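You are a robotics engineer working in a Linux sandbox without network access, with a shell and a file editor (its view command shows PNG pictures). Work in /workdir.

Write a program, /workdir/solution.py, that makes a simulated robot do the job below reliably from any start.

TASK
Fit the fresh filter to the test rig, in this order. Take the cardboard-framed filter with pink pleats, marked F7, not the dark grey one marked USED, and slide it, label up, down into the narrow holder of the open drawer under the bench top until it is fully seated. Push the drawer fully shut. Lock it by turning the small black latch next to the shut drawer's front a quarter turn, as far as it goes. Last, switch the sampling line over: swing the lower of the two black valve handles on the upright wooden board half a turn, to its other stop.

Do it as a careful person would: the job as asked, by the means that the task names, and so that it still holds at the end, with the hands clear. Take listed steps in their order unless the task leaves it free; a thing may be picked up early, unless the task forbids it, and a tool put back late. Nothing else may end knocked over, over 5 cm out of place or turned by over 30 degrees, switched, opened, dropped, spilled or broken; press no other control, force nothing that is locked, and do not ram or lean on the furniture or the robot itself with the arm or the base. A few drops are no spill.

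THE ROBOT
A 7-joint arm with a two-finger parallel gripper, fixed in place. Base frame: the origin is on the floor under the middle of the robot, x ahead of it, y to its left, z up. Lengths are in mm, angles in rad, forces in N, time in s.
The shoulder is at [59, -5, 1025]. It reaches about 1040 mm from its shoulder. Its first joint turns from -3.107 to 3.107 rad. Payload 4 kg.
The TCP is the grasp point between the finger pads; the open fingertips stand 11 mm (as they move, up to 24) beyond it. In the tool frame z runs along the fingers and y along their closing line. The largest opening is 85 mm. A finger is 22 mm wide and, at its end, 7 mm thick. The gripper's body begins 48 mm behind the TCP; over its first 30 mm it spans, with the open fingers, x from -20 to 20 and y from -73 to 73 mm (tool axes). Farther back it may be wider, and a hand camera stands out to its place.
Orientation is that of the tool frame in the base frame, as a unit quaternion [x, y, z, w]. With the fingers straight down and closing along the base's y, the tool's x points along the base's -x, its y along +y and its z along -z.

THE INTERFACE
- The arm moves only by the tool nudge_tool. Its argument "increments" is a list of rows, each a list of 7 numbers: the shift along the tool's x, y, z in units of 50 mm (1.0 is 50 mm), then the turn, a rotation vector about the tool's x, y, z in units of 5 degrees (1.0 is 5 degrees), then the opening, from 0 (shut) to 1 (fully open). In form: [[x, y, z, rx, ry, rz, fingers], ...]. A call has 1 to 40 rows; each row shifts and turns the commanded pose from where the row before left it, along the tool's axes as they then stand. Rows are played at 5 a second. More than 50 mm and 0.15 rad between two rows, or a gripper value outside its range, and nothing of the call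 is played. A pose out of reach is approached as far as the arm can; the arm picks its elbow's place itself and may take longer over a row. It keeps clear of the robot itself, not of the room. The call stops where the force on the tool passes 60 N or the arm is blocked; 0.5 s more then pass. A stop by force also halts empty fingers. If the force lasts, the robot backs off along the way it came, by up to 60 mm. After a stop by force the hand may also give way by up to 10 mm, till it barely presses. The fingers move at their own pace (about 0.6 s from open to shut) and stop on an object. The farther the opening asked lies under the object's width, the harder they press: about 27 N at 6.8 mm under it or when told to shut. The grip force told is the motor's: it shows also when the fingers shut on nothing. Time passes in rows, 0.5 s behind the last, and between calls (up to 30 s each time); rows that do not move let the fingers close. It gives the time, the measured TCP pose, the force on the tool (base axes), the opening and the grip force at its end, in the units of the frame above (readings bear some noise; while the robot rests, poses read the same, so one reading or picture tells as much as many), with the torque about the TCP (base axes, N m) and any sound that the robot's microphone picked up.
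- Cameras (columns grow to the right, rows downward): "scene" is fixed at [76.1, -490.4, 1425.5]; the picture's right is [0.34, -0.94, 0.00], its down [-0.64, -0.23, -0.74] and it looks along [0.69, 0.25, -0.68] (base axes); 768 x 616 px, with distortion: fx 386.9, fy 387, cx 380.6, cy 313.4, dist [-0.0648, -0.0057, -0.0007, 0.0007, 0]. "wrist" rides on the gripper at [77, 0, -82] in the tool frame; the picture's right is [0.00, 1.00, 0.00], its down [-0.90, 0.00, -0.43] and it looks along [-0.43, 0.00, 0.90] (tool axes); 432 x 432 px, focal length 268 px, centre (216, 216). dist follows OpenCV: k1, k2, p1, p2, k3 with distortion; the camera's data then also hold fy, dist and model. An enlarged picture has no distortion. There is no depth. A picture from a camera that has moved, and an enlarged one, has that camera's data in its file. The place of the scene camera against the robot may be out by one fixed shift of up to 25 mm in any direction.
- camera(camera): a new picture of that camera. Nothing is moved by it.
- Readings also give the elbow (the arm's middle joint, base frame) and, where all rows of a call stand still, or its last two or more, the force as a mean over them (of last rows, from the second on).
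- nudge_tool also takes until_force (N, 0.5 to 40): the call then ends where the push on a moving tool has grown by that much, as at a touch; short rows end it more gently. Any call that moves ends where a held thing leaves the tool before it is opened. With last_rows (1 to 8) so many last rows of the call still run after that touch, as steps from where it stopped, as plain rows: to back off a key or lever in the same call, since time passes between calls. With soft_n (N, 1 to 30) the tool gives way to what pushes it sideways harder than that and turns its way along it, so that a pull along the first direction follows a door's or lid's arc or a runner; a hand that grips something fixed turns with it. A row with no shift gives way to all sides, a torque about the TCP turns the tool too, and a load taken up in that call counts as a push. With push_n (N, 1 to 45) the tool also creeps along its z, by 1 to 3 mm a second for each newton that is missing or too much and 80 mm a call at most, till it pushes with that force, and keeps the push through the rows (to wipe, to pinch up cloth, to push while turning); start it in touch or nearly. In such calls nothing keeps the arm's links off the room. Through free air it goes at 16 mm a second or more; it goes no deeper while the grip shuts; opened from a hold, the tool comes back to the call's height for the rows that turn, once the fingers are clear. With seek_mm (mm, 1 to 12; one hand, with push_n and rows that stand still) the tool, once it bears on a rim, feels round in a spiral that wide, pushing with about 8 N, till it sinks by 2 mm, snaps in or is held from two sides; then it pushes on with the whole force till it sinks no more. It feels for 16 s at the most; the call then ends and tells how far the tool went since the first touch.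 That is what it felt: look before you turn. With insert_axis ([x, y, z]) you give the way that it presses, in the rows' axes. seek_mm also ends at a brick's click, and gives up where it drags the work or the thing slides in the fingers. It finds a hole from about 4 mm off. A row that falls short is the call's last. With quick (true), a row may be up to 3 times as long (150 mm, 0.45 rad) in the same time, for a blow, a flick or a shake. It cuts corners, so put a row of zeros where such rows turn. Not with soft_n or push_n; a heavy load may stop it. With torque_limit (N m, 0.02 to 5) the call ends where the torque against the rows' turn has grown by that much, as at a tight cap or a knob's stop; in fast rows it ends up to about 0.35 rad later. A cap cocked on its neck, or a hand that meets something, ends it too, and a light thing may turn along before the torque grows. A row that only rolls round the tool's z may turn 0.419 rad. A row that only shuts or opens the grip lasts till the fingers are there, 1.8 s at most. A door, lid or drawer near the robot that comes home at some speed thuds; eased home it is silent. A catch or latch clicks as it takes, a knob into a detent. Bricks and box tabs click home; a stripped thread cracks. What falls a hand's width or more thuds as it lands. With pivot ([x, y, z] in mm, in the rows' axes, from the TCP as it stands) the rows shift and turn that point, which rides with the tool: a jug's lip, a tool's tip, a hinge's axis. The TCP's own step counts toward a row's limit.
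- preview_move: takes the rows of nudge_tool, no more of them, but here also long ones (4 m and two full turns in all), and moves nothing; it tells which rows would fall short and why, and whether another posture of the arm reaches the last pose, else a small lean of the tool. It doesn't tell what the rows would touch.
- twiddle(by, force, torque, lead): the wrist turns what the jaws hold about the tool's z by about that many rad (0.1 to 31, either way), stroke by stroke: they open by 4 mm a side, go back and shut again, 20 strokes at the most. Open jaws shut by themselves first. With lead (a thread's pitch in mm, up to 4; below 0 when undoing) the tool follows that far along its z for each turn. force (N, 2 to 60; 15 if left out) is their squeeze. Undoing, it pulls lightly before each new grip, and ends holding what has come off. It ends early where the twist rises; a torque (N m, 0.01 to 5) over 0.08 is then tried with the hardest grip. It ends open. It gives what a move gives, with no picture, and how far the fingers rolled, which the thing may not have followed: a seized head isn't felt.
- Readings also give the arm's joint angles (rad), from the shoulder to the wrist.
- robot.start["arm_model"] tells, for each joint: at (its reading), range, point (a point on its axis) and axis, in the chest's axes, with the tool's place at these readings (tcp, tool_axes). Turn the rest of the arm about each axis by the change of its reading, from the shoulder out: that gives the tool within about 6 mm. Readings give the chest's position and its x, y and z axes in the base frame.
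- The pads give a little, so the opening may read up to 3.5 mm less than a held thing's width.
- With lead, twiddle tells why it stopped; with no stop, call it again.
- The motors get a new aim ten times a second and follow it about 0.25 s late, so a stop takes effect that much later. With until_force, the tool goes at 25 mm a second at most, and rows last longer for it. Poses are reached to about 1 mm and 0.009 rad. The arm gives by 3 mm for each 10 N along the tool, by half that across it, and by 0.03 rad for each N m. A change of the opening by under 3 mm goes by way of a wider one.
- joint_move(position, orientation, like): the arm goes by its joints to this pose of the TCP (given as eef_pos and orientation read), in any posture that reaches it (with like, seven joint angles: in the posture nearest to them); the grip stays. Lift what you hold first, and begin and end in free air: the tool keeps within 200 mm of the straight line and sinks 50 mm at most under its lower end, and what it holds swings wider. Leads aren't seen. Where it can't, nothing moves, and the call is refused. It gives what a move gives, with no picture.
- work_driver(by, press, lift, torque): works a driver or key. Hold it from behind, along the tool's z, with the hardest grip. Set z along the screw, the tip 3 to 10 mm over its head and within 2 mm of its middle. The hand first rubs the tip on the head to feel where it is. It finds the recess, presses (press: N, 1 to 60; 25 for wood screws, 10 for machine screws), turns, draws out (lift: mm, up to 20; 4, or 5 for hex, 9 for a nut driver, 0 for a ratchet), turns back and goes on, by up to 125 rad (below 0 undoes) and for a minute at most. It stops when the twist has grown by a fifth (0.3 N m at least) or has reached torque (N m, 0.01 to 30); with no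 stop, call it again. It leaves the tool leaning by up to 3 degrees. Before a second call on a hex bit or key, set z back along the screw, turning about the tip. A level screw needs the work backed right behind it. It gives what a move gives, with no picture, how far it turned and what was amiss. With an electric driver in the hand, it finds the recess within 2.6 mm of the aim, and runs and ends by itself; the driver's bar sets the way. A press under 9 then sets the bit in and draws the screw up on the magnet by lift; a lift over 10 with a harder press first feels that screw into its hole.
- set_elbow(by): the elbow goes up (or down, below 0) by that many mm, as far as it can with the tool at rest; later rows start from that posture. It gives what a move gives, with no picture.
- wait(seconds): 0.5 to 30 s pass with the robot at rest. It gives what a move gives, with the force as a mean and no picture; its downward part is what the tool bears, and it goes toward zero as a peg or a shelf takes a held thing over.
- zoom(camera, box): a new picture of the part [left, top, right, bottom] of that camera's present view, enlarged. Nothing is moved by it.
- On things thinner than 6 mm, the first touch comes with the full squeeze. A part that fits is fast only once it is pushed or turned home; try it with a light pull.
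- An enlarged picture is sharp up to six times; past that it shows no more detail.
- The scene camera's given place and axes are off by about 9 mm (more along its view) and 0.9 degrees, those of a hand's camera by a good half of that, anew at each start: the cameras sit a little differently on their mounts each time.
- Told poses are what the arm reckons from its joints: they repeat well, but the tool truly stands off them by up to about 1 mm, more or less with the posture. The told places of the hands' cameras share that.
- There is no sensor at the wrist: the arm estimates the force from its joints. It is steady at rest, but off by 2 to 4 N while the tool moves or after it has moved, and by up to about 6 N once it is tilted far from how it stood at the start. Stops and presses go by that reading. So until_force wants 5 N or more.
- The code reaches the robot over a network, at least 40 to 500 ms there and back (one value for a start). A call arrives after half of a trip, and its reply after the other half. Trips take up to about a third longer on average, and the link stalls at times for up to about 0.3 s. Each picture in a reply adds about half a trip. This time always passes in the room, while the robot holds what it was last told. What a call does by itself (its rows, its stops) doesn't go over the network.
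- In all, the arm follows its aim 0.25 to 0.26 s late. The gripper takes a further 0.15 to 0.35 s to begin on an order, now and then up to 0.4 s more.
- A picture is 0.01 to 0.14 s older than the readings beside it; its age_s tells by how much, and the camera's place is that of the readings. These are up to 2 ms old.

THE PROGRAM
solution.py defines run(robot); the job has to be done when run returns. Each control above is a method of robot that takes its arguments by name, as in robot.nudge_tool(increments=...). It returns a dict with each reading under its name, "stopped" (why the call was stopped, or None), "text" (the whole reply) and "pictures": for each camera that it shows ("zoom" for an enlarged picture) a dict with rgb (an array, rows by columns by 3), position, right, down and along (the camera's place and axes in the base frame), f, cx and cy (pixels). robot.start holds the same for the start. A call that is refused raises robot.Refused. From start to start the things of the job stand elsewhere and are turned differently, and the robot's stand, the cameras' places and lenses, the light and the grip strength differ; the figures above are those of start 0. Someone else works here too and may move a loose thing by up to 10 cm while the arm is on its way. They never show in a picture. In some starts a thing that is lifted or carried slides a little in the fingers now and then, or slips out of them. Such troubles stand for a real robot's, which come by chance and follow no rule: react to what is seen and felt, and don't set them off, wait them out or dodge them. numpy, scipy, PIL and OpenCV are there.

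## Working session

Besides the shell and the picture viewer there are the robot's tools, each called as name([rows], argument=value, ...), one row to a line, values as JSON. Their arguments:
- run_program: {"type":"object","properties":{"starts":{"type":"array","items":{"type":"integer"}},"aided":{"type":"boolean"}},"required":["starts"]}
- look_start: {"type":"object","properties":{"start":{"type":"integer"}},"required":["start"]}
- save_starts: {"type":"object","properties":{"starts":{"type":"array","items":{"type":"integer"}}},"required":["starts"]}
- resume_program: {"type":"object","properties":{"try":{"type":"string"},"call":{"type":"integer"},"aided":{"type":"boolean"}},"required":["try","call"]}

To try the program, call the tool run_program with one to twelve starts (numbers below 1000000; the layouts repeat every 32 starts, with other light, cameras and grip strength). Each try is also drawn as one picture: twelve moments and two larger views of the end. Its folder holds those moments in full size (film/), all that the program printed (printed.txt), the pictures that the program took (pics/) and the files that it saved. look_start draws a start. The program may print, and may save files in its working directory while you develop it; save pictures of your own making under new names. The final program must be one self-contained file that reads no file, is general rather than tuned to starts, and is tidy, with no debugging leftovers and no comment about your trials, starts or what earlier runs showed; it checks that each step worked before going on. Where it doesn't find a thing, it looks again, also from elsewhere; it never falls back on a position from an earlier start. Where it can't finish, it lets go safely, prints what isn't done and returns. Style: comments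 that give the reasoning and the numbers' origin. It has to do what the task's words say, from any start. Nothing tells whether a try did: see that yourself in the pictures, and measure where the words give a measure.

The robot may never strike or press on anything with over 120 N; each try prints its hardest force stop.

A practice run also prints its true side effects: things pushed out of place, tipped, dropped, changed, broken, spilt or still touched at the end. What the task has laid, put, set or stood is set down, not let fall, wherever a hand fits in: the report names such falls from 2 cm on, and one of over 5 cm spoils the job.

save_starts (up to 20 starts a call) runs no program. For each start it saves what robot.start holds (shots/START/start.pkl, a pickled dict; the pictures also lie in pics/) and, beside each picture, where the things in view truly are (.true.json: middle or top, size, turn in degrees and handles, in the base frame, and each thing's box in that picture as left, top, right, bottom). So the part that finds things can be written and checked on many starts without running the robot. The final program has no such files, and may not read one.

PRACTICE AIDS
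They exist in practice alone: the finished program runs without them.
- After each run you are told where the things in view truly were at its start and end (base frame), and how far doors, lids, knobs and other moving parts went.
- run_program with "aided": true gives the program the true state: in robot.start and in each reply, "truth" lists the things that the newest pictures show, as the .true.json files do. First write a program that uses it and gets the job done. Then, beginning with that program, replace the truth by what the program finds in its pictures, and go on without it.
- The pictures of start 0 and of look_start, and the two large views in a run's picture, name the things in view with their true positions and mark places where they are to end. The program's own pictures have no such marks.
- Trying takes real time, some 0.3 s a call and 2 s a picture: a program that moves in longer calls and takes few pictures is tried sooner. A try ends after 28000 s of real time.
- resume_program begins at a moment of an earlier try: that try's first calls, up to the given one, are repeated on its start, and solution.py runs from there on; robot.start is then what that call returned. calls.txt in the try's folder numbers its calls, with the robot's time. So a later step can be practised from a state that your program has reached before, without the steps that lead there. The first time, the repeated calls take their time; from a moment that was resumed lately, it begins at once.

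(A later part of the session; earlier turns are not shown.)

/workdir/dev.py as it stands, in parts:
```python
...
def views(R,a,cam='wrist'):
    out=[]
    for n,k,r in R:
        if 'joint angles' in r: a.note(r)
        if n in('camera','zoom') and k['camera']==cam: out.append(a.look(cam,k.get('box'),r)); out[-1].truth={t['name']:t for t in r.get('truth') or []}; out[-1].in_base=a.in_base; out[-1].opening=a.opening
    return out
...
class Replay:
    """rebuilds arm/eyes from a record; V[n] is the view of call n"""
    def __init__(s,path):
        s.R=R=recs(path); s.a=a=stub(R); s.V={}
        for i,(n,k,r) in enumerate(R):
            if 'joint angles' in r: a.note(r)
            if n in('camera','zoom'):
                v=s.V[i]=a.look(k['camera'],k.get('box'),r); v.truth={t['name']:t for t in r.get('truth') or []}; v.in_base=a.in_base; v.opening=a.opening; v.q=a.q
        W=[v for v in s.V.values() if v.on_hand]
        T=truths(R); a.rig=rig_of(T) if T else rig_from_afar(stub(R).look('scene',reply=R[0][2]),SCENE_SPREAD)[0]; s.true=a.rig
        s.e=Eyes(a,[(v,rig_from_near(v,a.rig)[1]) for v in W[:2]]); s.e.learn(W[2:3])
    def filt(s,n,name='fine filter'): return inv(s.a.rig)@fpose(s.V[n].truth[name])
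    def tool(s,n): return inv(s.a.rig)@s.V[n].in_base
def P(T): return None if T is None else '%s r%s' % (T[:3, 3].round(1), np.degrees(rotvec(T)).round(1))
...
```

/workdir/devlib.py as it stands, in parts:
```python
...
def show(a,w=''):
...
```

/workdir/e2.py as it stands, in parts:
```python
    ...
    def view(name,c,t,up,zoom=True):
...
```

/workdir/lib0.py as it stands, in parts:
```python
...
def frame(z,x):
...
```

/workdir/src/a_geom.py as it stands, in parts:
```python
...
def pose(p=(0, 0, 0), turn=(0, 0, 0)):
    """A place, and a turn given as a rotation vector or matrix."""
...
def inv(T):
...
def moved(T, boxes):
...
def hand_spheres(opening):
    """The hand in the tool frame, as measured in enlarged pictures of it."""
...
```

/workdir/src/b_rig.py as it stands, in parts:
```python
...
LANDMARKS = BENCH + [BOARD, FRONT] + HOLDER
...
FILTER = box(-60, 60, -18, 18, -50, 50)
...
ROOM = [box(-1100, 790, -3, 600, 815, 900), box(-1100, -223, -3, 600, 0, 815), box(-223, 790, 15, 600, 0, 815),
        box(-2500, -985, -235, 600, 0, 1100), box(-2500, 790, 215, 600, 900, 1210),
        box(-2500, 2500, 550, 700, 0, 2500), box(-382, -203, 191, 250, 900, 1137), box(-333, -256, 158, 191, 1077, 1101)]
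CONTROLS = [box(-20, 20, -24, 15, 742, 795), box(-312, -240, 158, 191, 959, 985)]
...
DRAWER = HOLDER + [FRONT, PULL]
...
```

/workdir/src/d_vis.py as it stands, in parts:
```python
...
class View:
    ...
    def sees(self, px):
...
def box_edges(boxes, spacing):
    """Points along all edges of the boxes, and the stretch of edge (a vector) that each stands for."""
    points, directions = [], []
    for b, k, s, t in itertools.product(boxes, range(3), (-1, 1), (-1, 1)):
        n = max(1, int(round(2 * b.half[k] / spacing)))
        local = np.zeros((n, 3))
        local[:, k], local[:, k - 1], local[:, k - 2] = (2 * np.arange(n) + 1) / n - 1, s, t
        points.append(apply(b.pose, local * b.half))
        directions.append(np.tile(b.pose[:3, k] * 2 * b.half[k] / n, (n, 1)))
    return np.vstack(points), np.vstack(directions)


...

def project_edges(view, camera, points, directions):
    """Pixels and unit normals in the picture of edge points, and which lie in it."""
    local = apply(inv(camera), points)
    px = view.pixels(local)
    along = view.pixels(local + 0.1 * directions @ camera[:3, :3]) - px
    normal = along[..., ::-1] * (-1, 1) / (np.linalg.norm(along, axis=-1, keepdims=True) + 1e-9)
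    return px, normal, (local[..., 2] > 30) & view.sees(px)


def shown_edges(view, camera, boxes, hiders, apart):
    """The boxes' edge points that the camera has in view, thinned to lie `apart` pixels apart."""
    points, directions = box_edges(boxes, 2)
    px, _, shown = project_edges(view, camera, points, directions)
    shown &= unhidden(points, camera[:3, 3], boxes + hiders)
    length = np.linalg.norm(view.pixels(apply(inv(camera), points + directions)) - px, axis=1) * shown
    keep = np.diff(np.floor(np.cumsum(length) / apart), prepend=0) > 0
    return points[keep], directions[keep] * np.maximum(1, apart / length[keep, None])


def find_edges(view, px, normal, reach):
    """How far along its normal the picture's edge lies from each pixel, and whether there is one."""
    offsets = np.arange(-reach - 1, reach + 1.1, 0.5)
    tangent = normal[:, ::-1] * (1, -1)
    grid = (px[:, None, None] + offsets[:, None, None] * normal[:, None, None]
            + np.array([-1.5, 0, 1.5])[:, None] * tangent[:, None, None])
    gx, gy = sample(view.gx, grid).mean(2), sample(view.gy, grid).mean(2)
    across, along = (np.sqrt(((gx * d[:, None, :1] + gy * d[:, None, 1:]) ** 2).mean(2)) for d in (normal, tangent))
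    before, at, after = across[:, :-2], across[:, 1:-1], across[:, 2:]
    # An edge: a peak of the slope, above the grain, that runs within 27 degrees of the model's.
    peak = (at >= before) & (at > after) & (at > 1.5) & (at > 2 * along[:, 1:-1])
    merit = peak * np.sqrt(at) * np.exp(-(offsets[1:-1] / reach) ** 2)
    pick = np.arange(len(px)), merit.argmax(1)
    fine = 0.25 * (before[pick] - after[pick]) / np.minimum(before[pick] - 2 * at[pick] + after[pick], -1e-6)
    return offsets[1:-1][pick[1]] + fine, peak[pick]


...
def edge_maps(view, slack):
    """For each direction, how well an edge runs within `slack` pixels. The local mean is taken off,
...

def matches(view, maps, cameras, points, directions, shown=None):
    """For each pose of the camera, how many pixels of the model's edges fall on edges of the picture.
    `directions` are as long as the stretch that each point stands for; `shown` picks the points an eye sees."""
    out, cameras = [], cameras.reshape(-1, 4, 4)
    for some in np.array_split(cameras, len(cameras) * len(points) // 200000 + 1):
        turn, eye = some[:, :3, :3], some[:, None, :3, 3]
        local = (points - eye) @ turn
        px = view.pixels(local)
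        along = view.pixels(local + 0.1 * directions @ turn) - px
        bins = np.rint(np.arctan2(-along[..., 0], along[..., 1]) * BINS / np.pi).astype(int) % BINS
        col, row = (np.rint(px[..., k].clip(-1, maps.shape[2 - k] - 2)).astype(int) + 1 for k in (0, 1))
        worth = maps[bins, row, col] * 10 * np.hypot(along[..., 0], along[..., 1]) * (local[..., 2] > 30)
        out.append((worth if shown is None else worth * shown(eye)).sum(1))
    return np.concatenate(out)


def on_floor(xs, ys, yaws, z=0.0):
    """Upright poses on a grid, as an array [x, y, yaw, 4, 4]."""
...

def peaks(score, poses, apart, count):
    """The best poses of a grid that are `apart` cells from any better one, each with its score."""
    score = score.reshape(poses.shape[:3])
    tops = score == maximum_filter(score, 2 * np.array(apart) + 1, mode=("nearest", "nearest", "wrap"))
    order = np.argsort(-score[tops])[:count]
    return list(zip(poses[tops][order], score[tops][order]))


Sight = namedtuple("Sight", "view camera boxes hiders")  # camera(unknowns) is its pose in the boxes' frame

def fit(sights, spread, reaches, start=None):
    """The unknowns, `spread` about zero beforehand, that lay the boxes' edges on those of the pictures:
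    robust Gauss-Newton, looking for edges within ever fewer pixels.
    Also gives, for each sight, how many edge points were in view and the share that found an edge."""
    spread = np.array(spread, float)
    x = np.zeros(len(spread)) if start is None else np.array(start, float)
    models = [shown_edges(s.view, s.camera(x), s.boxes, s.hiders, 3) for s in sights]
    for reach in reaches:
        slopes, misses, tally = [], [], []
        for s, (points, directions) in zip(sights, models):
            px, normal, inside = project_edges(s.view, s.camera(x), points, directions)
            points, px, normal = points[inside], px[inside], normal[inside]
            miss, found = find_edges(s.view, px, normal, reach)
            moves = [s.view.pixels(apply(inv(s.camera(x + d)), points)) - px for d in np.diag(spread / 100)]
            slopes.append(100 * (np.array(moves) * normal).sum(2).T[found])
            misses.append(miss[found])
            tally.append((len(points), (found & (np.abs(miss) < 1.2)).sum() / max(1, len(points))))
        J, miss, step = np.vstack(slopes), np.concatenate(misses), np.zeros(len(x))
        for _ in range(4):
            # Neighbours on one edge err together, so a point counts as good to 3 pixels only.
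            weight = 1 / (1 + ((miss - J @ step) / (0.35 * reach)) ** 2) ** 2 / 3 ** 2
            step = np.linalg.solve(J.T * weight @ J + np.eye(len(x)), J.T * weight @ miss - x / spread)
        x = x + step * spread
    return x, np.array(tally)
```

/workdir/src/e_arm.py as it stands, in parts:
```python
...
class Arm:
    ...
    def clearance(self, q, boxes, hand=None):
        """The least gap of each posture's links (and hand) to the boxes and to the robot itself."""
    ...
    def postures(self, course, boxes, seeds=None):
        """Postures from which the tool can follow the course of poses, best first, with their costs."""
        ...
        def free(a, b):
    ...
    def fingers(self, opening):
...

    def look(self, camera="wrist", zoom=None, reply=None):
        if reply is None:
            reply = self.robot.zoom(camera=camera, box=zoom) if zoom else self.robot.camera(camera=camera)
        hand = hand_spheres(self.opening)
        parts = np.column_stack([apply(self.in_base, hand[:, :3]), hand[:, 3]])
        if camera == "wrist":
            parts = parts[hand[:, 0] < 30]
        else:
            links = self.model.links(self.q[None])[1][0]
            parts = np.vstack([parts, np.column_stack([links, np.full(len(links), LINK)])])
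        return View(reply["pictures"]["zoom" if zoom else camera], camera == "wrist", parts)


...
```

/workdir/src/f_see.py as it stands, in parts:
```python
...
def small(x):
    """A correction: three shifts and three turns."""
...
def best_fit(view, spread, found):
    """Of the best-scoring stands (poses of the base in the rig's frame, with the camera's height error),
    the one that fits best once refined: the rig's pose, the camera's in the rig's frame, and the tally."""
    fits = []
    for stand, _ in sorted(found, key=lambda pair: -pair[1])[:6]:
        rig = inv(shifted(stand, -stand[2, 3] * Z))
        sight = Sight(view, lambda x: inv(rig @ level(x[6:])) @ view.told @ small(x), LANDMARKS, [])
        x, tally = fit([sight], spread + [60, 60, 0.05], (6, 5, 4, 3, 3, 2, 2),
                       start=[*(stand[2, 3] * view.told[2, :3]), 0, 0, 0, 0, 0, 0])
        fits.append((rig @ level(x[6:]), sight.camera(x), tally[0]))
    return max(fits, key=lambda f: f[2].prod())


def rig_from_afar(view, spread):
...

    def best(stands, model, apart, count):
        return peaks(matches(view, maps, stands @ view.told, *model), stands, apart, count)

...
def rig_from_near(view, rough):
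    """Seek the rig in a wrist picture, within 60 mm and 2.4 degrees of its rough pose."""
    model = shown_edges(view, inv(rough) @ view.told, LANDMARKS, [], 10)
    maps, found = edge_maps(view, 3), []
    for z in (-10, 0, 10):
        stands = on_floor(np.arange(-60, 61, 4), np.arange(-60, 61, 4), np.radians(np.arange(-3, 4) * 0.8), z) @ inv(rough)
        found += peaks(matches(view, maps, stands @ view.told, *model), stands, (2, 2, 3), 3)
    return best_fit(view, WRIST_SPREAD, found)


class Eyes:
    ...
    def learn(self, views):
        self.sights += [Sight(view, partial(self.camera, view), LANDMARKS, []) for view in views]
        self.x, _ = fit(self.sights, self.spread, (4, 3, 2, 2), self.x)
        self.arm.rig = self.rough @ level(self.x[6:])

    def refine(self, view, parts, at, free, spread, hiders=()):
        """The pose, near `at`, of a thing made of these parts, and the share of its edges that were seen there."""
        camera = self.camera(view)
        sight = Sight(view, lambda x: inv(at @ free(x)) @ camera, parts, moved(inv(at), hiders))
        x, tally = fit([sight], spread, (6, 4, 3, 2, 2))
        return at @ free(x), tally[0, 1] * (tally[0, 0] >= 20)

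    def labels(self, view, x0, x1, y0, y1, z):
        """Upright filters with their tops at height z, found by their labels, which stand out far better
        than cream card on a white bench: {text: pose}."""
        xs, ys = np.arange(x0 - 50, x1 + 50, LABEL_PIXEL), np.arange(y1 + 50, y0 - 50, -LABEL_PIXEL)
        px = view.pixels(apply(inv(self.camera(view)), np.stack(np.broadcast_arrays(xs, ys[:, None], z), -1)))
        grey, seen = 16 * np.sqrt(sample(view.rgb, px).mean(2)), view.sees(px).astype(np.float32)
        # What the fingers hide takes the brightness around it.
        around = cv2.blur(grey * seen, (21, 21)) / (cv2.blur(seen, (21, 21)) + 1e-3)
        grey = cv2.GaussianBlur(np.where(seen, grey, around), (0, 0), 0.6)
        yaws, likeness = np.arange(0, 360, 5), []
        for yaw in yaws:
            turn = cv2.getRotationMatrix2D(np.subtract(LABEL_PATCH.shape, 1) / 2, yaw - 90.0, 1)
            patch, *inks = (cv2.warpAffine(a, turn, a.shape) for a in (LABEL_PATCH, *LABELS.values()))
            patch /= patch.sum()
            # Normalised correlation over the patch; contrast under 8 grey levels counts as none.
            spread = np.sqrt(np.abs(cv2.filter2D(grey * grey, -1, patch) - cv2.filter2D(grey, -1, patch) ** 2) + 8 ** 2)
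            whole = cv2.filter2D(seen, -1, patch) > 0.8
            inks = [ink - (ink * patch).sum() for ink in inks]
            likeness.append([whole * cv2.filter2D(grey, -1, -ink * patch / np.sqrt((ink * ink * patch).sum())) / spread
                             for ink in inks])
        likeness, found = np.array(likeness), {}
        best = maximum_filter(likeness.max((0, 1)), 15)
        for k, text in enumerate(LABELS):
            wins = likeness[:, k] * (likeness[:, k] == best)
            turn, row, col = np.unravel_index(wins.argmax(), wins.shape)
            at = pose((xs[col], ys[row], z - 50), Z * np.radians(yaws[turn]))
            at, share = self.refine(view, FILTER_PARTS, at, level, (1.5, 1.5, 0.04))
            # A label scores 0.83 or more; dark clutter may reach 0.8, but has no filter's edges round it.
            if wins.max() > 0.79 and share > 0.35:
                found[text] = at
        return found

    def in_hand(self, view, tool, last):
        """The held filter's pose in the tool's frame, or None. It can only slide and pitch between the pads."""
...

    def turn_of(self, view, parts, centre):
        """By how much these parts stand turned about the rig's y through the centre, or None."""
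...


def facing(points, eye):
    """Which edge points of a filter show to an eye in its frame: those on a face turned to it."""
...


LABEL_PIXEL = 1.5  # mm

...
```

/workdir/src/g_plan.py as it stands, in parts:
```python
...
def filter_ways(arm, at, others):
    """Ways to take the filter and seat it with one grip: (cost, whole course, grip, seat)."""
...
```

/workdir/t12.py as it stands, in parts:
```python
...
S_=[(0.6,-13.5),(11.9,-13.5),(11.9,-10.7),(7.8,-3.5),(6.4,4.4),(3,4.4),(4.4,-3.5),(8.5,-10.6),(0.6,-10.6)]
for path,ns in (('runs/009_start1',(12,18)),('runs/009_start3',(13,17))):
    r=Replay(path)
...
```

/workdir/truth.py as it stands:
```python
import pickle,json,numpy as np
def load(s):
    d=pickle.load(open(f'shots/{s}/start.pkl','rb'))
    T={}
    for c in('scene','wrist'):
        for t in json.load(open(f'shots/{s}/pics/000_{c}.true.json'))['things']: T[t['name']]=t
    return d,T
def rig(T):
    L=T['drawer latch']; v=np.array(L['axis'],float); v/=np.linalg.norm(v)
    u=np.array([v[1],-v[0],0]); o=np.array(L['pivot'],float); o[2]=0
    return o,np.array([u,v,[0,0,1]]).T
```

View /workdir/pics/m.png

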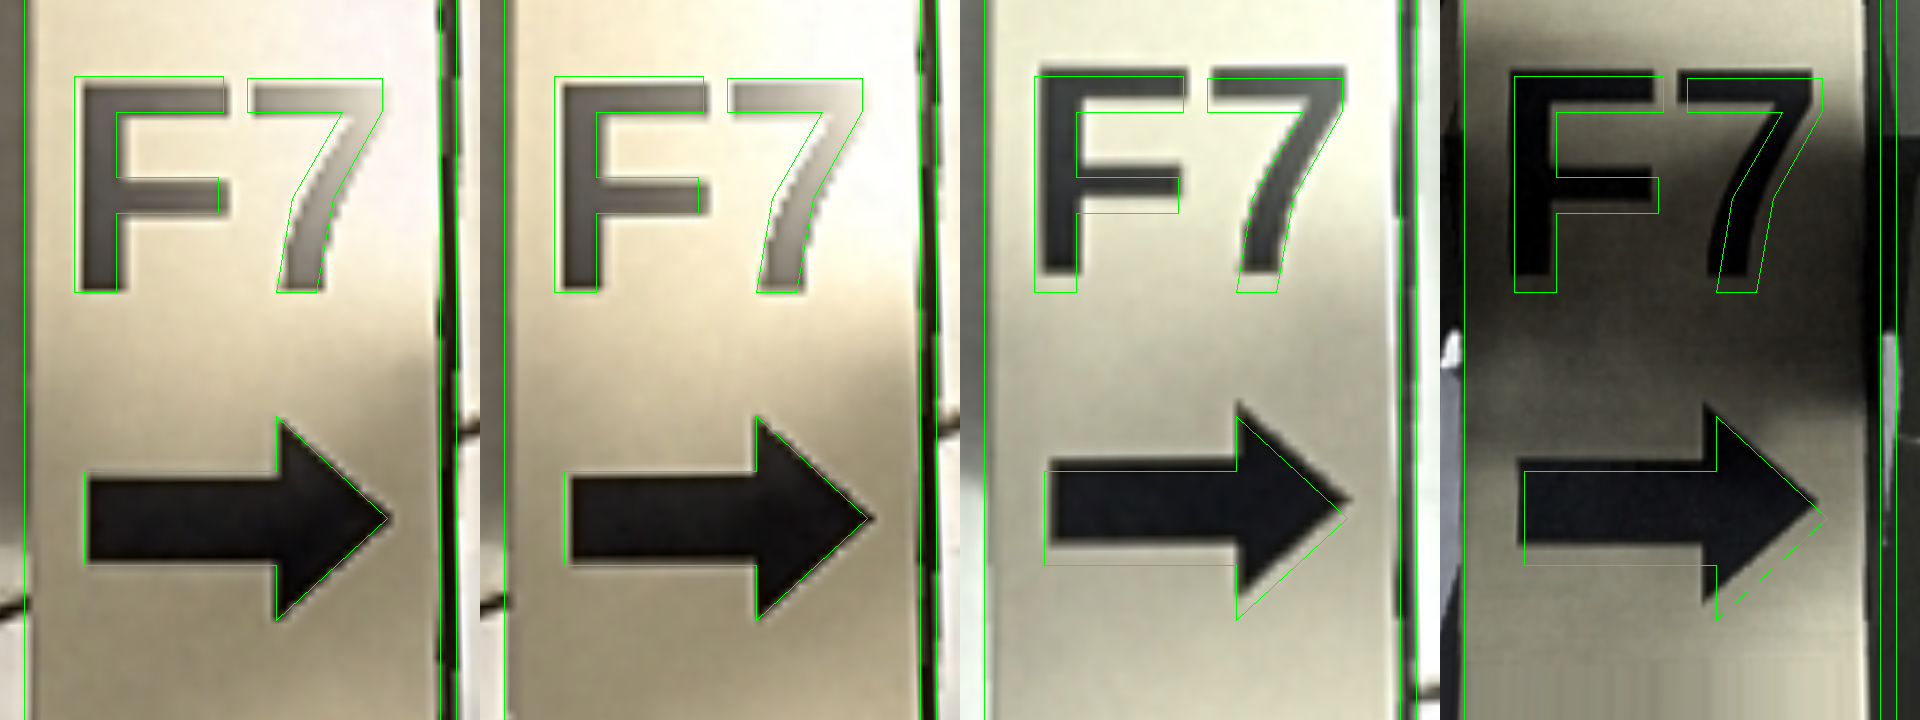

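```bash
cd /workdir && python3 - <<'E'
s=open('src/d_vis.py').read()
s=s.replace('''Sight = namedtuple("Sight", "view camera boxes hiders")  # camera(unknowns) is its pose in the boxes' frame''','''Sight = namedtuple("Sight", "view camera points directions")  # camera(unknowns) is its pose in the points' frame''')
s=s.replace("that lay the boxes' edges on those","that lay the model's edges on those")
s=s.replace('''    models = [shown_edges(s.view, s.camera(x), s.boxes, s.hiders, 3) for s in sights]
''','')
s=s.replace('''        for s, (points, directions) in zip(sights, models):
            px, normal, inside = project_edges(s.view, s.camera(x), points, directions)
            points, px, normal = points[inside], px[inside], normal[inside]
''','''        for s in sights:
            px, normal, inside = project_edges(s.view, s.camera(x), s.points, s.directions)
            points, px, normal = s.points[inside], px[inside], normal[inside]
''')
s=s.replace("def shown_edges(view, camera, boxes, hiders, apart):","def shown_edges(view, camera, boxes, hiders=(), gap=3):").replace("thinned to lie `apart` pixels apart","thinned to lie `gap` pixels apart")
s=s.replace("boxes + hiders)\n","boxes + list(hiders))\n").replace("np.cumsum(length) / apart","np.cumsum(length) / gap").replace("np.maximum(1, apart / length","np.maximum(1, gap / length")
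s=s.replace("def peaks(score, poses, apart, count):","def peaks(score, poses, cells, count):").replace("that are `apart` cells from any better one","that are so many cells from any better one").replace("2 * np.array(apart)","2 * np.array(cells)")
s=s.replace('''def find_edges(''','''def edges_on(view, camera, half):
    """The sharp edges that the picture shows on a box of this half size: points and directions in its frame."""
    gx, gy = view.gx.mean(2), view.gy.mean(2)
    slope = np.hypot(gx, gy)
    sharp = slope - cv2.GaussianBlur(slope, (0, 0), 3) > 1  # shadows and glare have soft borders
    rows, cols = np.nonzero(cv2.Canny((10 * gx).astype(np.int16), (10 * gy).astype(np.int16), 15, 30, L2gradient=True) * sharp)
    normal = np.column_stack([gx[rows, cols], gy[rows, cols]]) / slope[rows, cols, None]
    px = np.column_stack([cols, rows]).astype(float)
    offset, found = find_edges(view, px, normal, 1)
    px += offset[:, None] * normal
    rays, nearby = (np.column_stack([p + 0.5, np.ones(len(p))]) @ inv(view.K).T @ camera[:3, :3].T
                    for p in (px, px + 3 * normal[:, ::-1] * (1, -1)))
    t0, t1 = (-half - camera[:3, 3]) / rays, (half - camera[:3, 3]) / rays
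    depth = np.minimum(t0, t1).max(1, keepdims=True)
    hit = np.flatnonzero(found & (depth[:, 0] < np.maximum(t0, t1).min(1)))[::3]
    return (camera[:3, 3] + depth * rays)[hit], (depth * (nearby - rays))[hit]


def find_edges(''')
open('src/d_vis.py','w').write(s)

s=open('src/f_see.py').read()
s=s.replace('''@ view.told @ small(x), LANDMARKS, [])''','''@ view.told @ small(x),
                      *shown_edges(view, stand @ view.told, LANDMARKS))''')
s=s.replace("LANDMARKS, [], 10)","LANDMARKS, gap=10)").replace("def best(stands, model, apart, count)","def best(stands, model, cells, count)").replace("stands, apart, count)","stands, cells, count)")
s=s.replace("Sight(view, partial(self.camera, view), LANDMARKS, []) for view in views]","Sight(view, partial(self.camera, view), *shown_edges(view, self.camera(view), LANDMARKS))\n                        for view in views]")
i=s.index('    def refine(');j=s.index('    def labels(')
s=s[:i]+'''    def track(self, view, edges, at, free, spread):
        """The pose, near `at`, of a thing with these edges, and the share of them that were seen there.
        `free` turns the unknowns into a correction of that pose."""
        camera = self.camera(view)
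        x, tally = fit([Sight(view, lambda x: inv(at @ free(x)) @ camera, *edges)], spread, (6, 4, 3, 2, 2))
        return at @ free(x), tally[0, 1] * (tally[0, 0] >= 20)

    def refine(self, view, parts, at, free, spread, hiders=()):
        """The same for a thing made of boxes."""
        edges = shown_edges(view, inv(at) @ self.camera(view), parts, moved(inv(at), hiders))
        return self.track(view, edges, at, free, spread)

'''+s[j:]
i=s.index('        # What the fingers hide takes');j=s.index('        yaws, likeness =')
s=s[:i]+'''        # Ink is what is darker than all round it within 6 mm; glare only pales it, so its depth is capped.
        grey = cv2.GaussianBlur(np.where(seen, grey, 255), (0, 0), 0.5)
        paper = cv2.morphologyEx(grey, cv2.MORPH_CLOSE, np.ones((9, 9), np.uint8))
        dark = np.tanh(3 * (paper - grey) / (paper + 10))
'''+s[j:]
s=s.replace('''            # Normalised correlation over the patch; contrast under 8 grey levels counts as none.
            spread = np.sqrt(np.abs(cv2.filter2D(grey * grey, -1, patch) - cv2.filter2D(grey, -1, patch) ** 2) + 8 ** 2)''','''            # Normalised correlation over the patch; the constant keeps faint grain from scoring.
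            spread = np.sqrt(np.abs(cv2.filter2D(dark * dark, -1, patch) - cv2.filter2D(dark, -1, patch) ** 2) + 0.05 ** 2)''')
s=s.replace("cv2.filter2D(grey, -1, -ink * patch","cv2.filter2D(dark, -1, ink * patch").replace("(1.5, 1.5, 0.04)","(2, 2, 0.04)")
i=s.index('    def in_hand(');j=s.index('    def turn_of(')
s=s[:i]+'''    def in_hand(self, view, edges, tool, last):
        """The pose in the tool's frame of a held thing with these edges, or None if they don't show.
        Between flat pads it can only slide along the tool's x and z and pitch about its y."""
        on_end = pose(turn=X * np.pi / 2)  # stands a level grid in that plane
        slides = np.arange(-24, 24.1, 1.5)
        places = tool @ on_end @ on_floor(slides, slides, np.radians(np.arange(-30, 30.1, 1.5))) @ inv(on_end) @ last
        every = len(edges[0]) // 120 + 1
        score = matches(view, edge_maps(view, 5), inv(places) @ self.camera(view), *(a[::every] for a in edges))
        fits = [self.track(view, edges, T, small, (5, 0.2, 5, 0.002, 0.08, 0.002))
                for T in [tool @ last] + [T for T, _ in peaks(score, places, (1, 1, 1), 5)]]
        at, share = max(fits, key=lambda pair: pair[1])
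        return inv(tool) @ at if share > 0.45 else None

'''+s[j:]
i=s.index('def facing(');j=s.index('LABEL_PIXEL = ')
s=s[:i]+s[j:]
open('src/f_see.py','w').write(s)
s=open('src/d_vis.py').read()
s=s.replace("points, directions, shown=None):","points, directions):").replace("stands for; `shown` picks the points an eye sees.","stands for.").replace("out.append((worth if shown is None else worth * shown(eye)).sum(1))","out.append(worth.sum(1))")
open('src/d_vis.py','w').write(s)
s=open('src/e_arm.py').read()
s=s.replace('''    def look(self, camera="wrist", zoom=None, reply=None):
        if reply is None:
            reply = self.robot.zoom(camera=camera, box=zoom) if zoom else self.robot.camera(camera=camera)
''','''    def look(self, camera="wrist", reply=None, holding=False):
        """A picture, with the robot's own parts blanked out; but what is held is in front of the fingers."""
        reply = reply or self.robot.camera(camera=camera)
''').replace("parts = parts[hand[:, 0] < 30]","parts = parts[(hand[:, 0] < 30) & (not holding)]").replace('["zoom" if zoom else camera]','[camera]')
open('src/e_arm.py','w').write(s)
s=open('dev.py').read()
s=s.replace("a.look(cam,k.get('box'),r)","a.look(cam,r)").replace("a.look(k['camera'],k.get('box'),r)","a.look(k['camera'],r,holding=30<a.opening<38)")
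open('dev.py','w').write(s)
E
cat > t13.py <<'E'
exec(open('dev.py').read())
src=open('src/f_see.py').read().replace("            # A label scores","            print('   ',text,round(float(wins.max()),2),round(share,2),at[:2,3],end='')\n            # A label scores"); exec(src)
def one(path):
    import io,contextlib
    o=io.StringIO()
    with contextlib.redirect_stdout(o):
        r=Replay(path); print(path)
        for n in [n for n in r.V if r.V[n].on_hand and r.V[n].opening>45][2:5]:
            f=r.e.labels(r.V[n],-560,480,10,210,1000); print('  ->',list(f))
    return o.getvalue()
from multiprocessing import Pool
with Pool() as p: print(''.join(p.map(one,glob.glob('runs/00[89]_*'))))
r=Replay('runs/009_start3'); v=r.V[17]; F=r.filt(17); E=edges_on(v,inv(F)@r.e.camera(v),FILTER.half+.5); print(len(E[0]))
G=inv(r.tool(17))@F
for n in (17,19,21,23,25,27,30):
    t=time.time(); H=r.e.in_hand(r.V[n],E,r.tool(n),G); print(n,P(inv(G)@H),r.e.track(r.V[n],E,r.tool(n)@H,small,[.1]*3+[.001]*3)[1],time.time()-t)
G2=G@small([6,0,-7,0,.15,0]); print(P(inv(G)@r.e.in_hand(r.V[23],E,r.tool(23),G2)))
E
OMP_NUM_THREADS=1 python3 t13.py
```

```text
runs/008_start8
    F7 0.65 0.06 [-437.68  258.52]    USED 0.81 0.04 [-198.98  151.99]  -> []
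    F7 0.95 0.65 [ -0.33 133.88]    USED 0.94 0.85 [205.8   86.61]  -> ['F7', 'USED']
runs/008_start29
    F7 0.95 0.74 [-234.28  120.15]    USED 0.81 0.06 [-376.07  203.07]  -> ['F7']
    F7 0.95 0.76 [-234.8   119.56]    USED 0.95 0.83 [79.95 87.04]  -> ['F7', 'USED']
runs/009_start3
    F7 0.93 0.88 [-189.9   97.9]    USED 0.95 0.82 [-75.43  87.11]  -> ['F7', 'USED']
    F7 0.92 0.92 [-189.52   98.26]    USED 0.76 0.04 [-281.3    78.37]  -> ['F7']
    F7 0.0 0.0 [-610.  260.]    USED 0.0 0.0 [-610.  260.]  -> []
runs/008_start17
    F7 0.96 0.89 [-296.51  105.51]    USED 0.94 0.58 [-39.98  87.38]  -> ['F7', 'USED']
    F7 0.5 0.06 [ 55.95 113.06]    USED 0.87 0.78 [-38.42  87.21]  -> ['USED']
runs/008_start21
    F7 0.93 0.52 [-130.29  137.44]    USED 0.95 0.62 [34.14 87.32]  -> ['F7', 'USED']
    F7 0.92 0.68 [-129.94  136.59]    USED 0.95 0.74 [34.79 87.59]  -> ['F7', 'USED']
runs/009_start1
    F7 0.94 0.85 [-70.23  63.16]    USED 0.88 0.68 [44.61 86.39]  -> ['F7', 'USED']
    F7 0.88 0.89 [-69.51  63.47]    USED 0.89 0.7 [45.81 87.18]  -> ['F7', 'USED']
    F7 0.93 0.86 [-70.2   63.46]    USED 0.92 0.77 [45.04 87.1 ]  -> ['F7', 'USED']
runs/008_start1
    F7 0.94 0.83 [-69.87  62.66]    USED 0.8 0.09 [-377.35  204.68]  -> ['F7']
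    F7 0.93 0.87 [-70.12  63.92]    USED 0.93 0.78 [44.66 88.28]  -> ['F7', 'USED']
runs/008_start12
    F7 0.94 0.64 [-183.19  125.74]    USED 0.81 0.11 [-377.75  204.35]  -> ['F7']
    F7 0.55 0.2 [ 39.51 253.83]    USED 0.94 0.85 [-21.91  88.04]  -> ['USED']
runs/009_start2
    F7 0.95 0.74 [-36.98 133.85]    USED 0.81 0.07 [-377.77  204.22]  -> ['F7']
    F7 0.92 0.72 [-35.06 134.06]    USED 0.94 0.76 [174.1   87.26]  -> ['F7', 'USED']
runs/008_start22
    F7 0.93 0.82 [-288.41  119.37]    USED 0.94 0.74 [ 4.   86.77]  -> ['F7', 'USED']
    F7 0.44 0.17 [301.16 209.34]    USED 0.94 0.82 [ 4.61 88.14]  -> ['USED']
runs/008_start4
    F7 0.93 0.63 [-105.76  155.52]    USED 0.83 0.1 [-461.54  122.14]  -> ['F7']
    F7 0.53 0.16 [ 39.49 253.95]    USED 0.94 0.76 [273.13  87.22]  -> ['USED']

567
17 [-0. -0. -0.] r[ 0.  0. -0.] 1.0 0.6620168685913086
19 [-0.2  0.1  0.1] r[-0. -0. -0.] 0.9398230088495575 0.6978397369384766
21 [-0.1  0.   0.4] r[-0.  -0.1 -0. ] 0.9433628318584071 0.7093884944915771
23 [-0.   0.  -0.1] r[-0.  -0.2 -0. ] 0.9469026548672567 0.6753287315368652
25 [ 0.2 -0.   0.3] r[ 0.  -0.2 -0. ] 0.9451327433628318 0.7035303115844727
27 [-0.2  0.   0.4] r[-0.  -0.3 -0. ] 0.9433628318584071 0.6767590045928955
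30 [0.  0.2 0.3] r[-0.  -0.1  0. ] 0.9132743362831859 0.6730813980102539
[-0.   0.  -0.1] r[-0.  -0.2 -0. ]
```

```bash
cd /workdir && cat > t14.py <<'E'
exec(open('dev.py').read())
r=Replay('runs/009_start2'); a=r.a
at=pose((-35.2,134.1,950),Z*np.radians(-178.9)); others=moved(pose((174,87,950),Z*np.pi/2),[FILTER]); B=ROOM+CONTROLS+DRAWER+others
t=time.time(); W=sorted(filter_ways(a,at,others),key=lambda w:w[0]); print(time.time()-t,a.q)
for w in W[:48:2]:
    c,Q=a.postures(w[1],B); grip=w[2]
    print(f'{w[0]:.1f} slant {np.degrees(np.arctan2(-grip[0,2],-grip[2,2])):.0f} along {grip[0,3]:.0f} lean {np.degrees(np.arcsin(w[1][1][2,1])):.0f}',len(c),c[:1],Q[:1], a.clearance(Q[:1],B+moved(at,[FILTER]),hand_spheres(52)) if len(c) else '')
E
OMP_NUM_THREADS=1 python3 t14.py
```

```text
0.9280242919921875 [ 1.83 -0.52  2.1   1.71 -0.9   0.46  1.57]
3.4 slant 15 along 0 lean 8 16 [12.29] [[ 0.27  1.05  1.42  0.22  1.93 -1.76 -0.78]] [36.54]
3.4 slant 15 along 0 lean -8 35 [10.5] [[ 0.26  1.04  1.29  0.23 -1.09  1.74 -0.78]] [36.54]
3.9 slant 15 along 15 lean -8 34 [6.03] [[ 0.37  1.03  1.44  0.39 -1.17  1.73 -0.7 ]] [36.83]
4.2 slant 30 along 0 lean 0 17 [9.04] [[ 0.6   1.17  1.9   0.57  1.86 -1.67 -0.63]] [13.85]
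4.4 slant 15 along 0 lean 8 16 [11.9] [[ 0.27  1.07  1.64  0.22  1.71 -1.79 -0.77]] [36.54]
4.4 slant 30 along 0 lean 8 18 [6.34] [[ 0.72  1.05  1.59  0.89  2.13 -1.38 -0.55]] [34.71]
4.4 slant 15 along 0 lean -8 40 [10.49] [[ 0.27  1.04  1.32  0.23 -1.11  1.75 -0.77]] [36.54]
4.9 slant 15 along 15 lean 8 10 [7.91] [[ 0.37  1.05  1.56  0.38  1.86 -1.76 -0.7 ]] [36.83]
4.9 slant 30 along 15 lean 8 14 [5.99] [[ 0.75  1.15  1.84  0.93  1.9  -1.5  -0.49]] [35.]
4.9 slant 15 along 0 lean 14 21 [6.18] [[ 0.44  1.03  1.57  0.65  1.83 -1.65 -0.54]] [48.79]
4.9 slant 15 along 0 lean -14 46 [5.08] [[ 0.27  0.83  0.57  0.64 -0.43  1.39 -0.74]] [48.79]
5.1 slant 30 along 15 lean 0 8 [8.94] [[ 0.64  1.19  1.95  0.63  1.84 -1.68 -0.61]] [14.14]
5.2 slant 30 along 15 lean 0 40 [7.38] [[ 0.66  1.13  1.74  0.63 -1.09  1.61 -0.63]] [14.14]
5.3 slant 15 along 30 lean -8 34 [4.84] [[ 0.44  1.03  1.5   0.5  -1.18  1.72 -0.66]] [37.12]
5.4 slant 15 along 15 lean -14 38 [4.49] [[ 0.49  1.    1.51  0.72 -1.23  1.61 -0.52]] [48.79]
5.4 slant 30 along 0 lean -8 30 [4.27] [[ 0.72  1.09  1.69  0.89 -1.11  1.43 -0.52]] [34.71]
5.9 slant 30 along 15 lean 8 11 [6.02] [[ 0.76  1.13  1.82  0.93  1.93 -1.49 -0.5 ]] [35.]
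5.9 slant 15 along 0 lean 14 24 [6.21] [[ 0.44  1.03  1.55  0.65  1.85 -1.64 -0.54]] [48.79]
5.9 slant 15 along 0 lean -14 43 [5.15] [[ 0.25  0.82  0.5   0.63 -0.37  1.38 -0.76]] [48.79]
6.1 slant 30 along 15 lean 0 27 [8.95] [[ 0.64  1.18  1.94  0.63  1.85 -1.68 -0.61]] [14.14]
6.3 slant 15 along 30 lean -8 32 [4.84] [[ 0.44  1.03  1.54  0.5  -1.22  1.73 -0.65]] [37.12]
6.4 slant 15 along 15 lean -14 37 [4.49] [[ 0.49  0.99  1.49  0.72 -1.2   1.6  -0.52]] [48.79]
7.1 slant 45 along 15 lean 0 11 [8.53] [[ 0.93  1.27  1.9   1.03 -1.05  1.33 -0.55]] [14.83]
7.7 slant 30 along 30 lean 0 30 [7.3] [[ 0.7   1.14  1.78  0.69 -1.1   1.61 -0.62]] [14.42]
```

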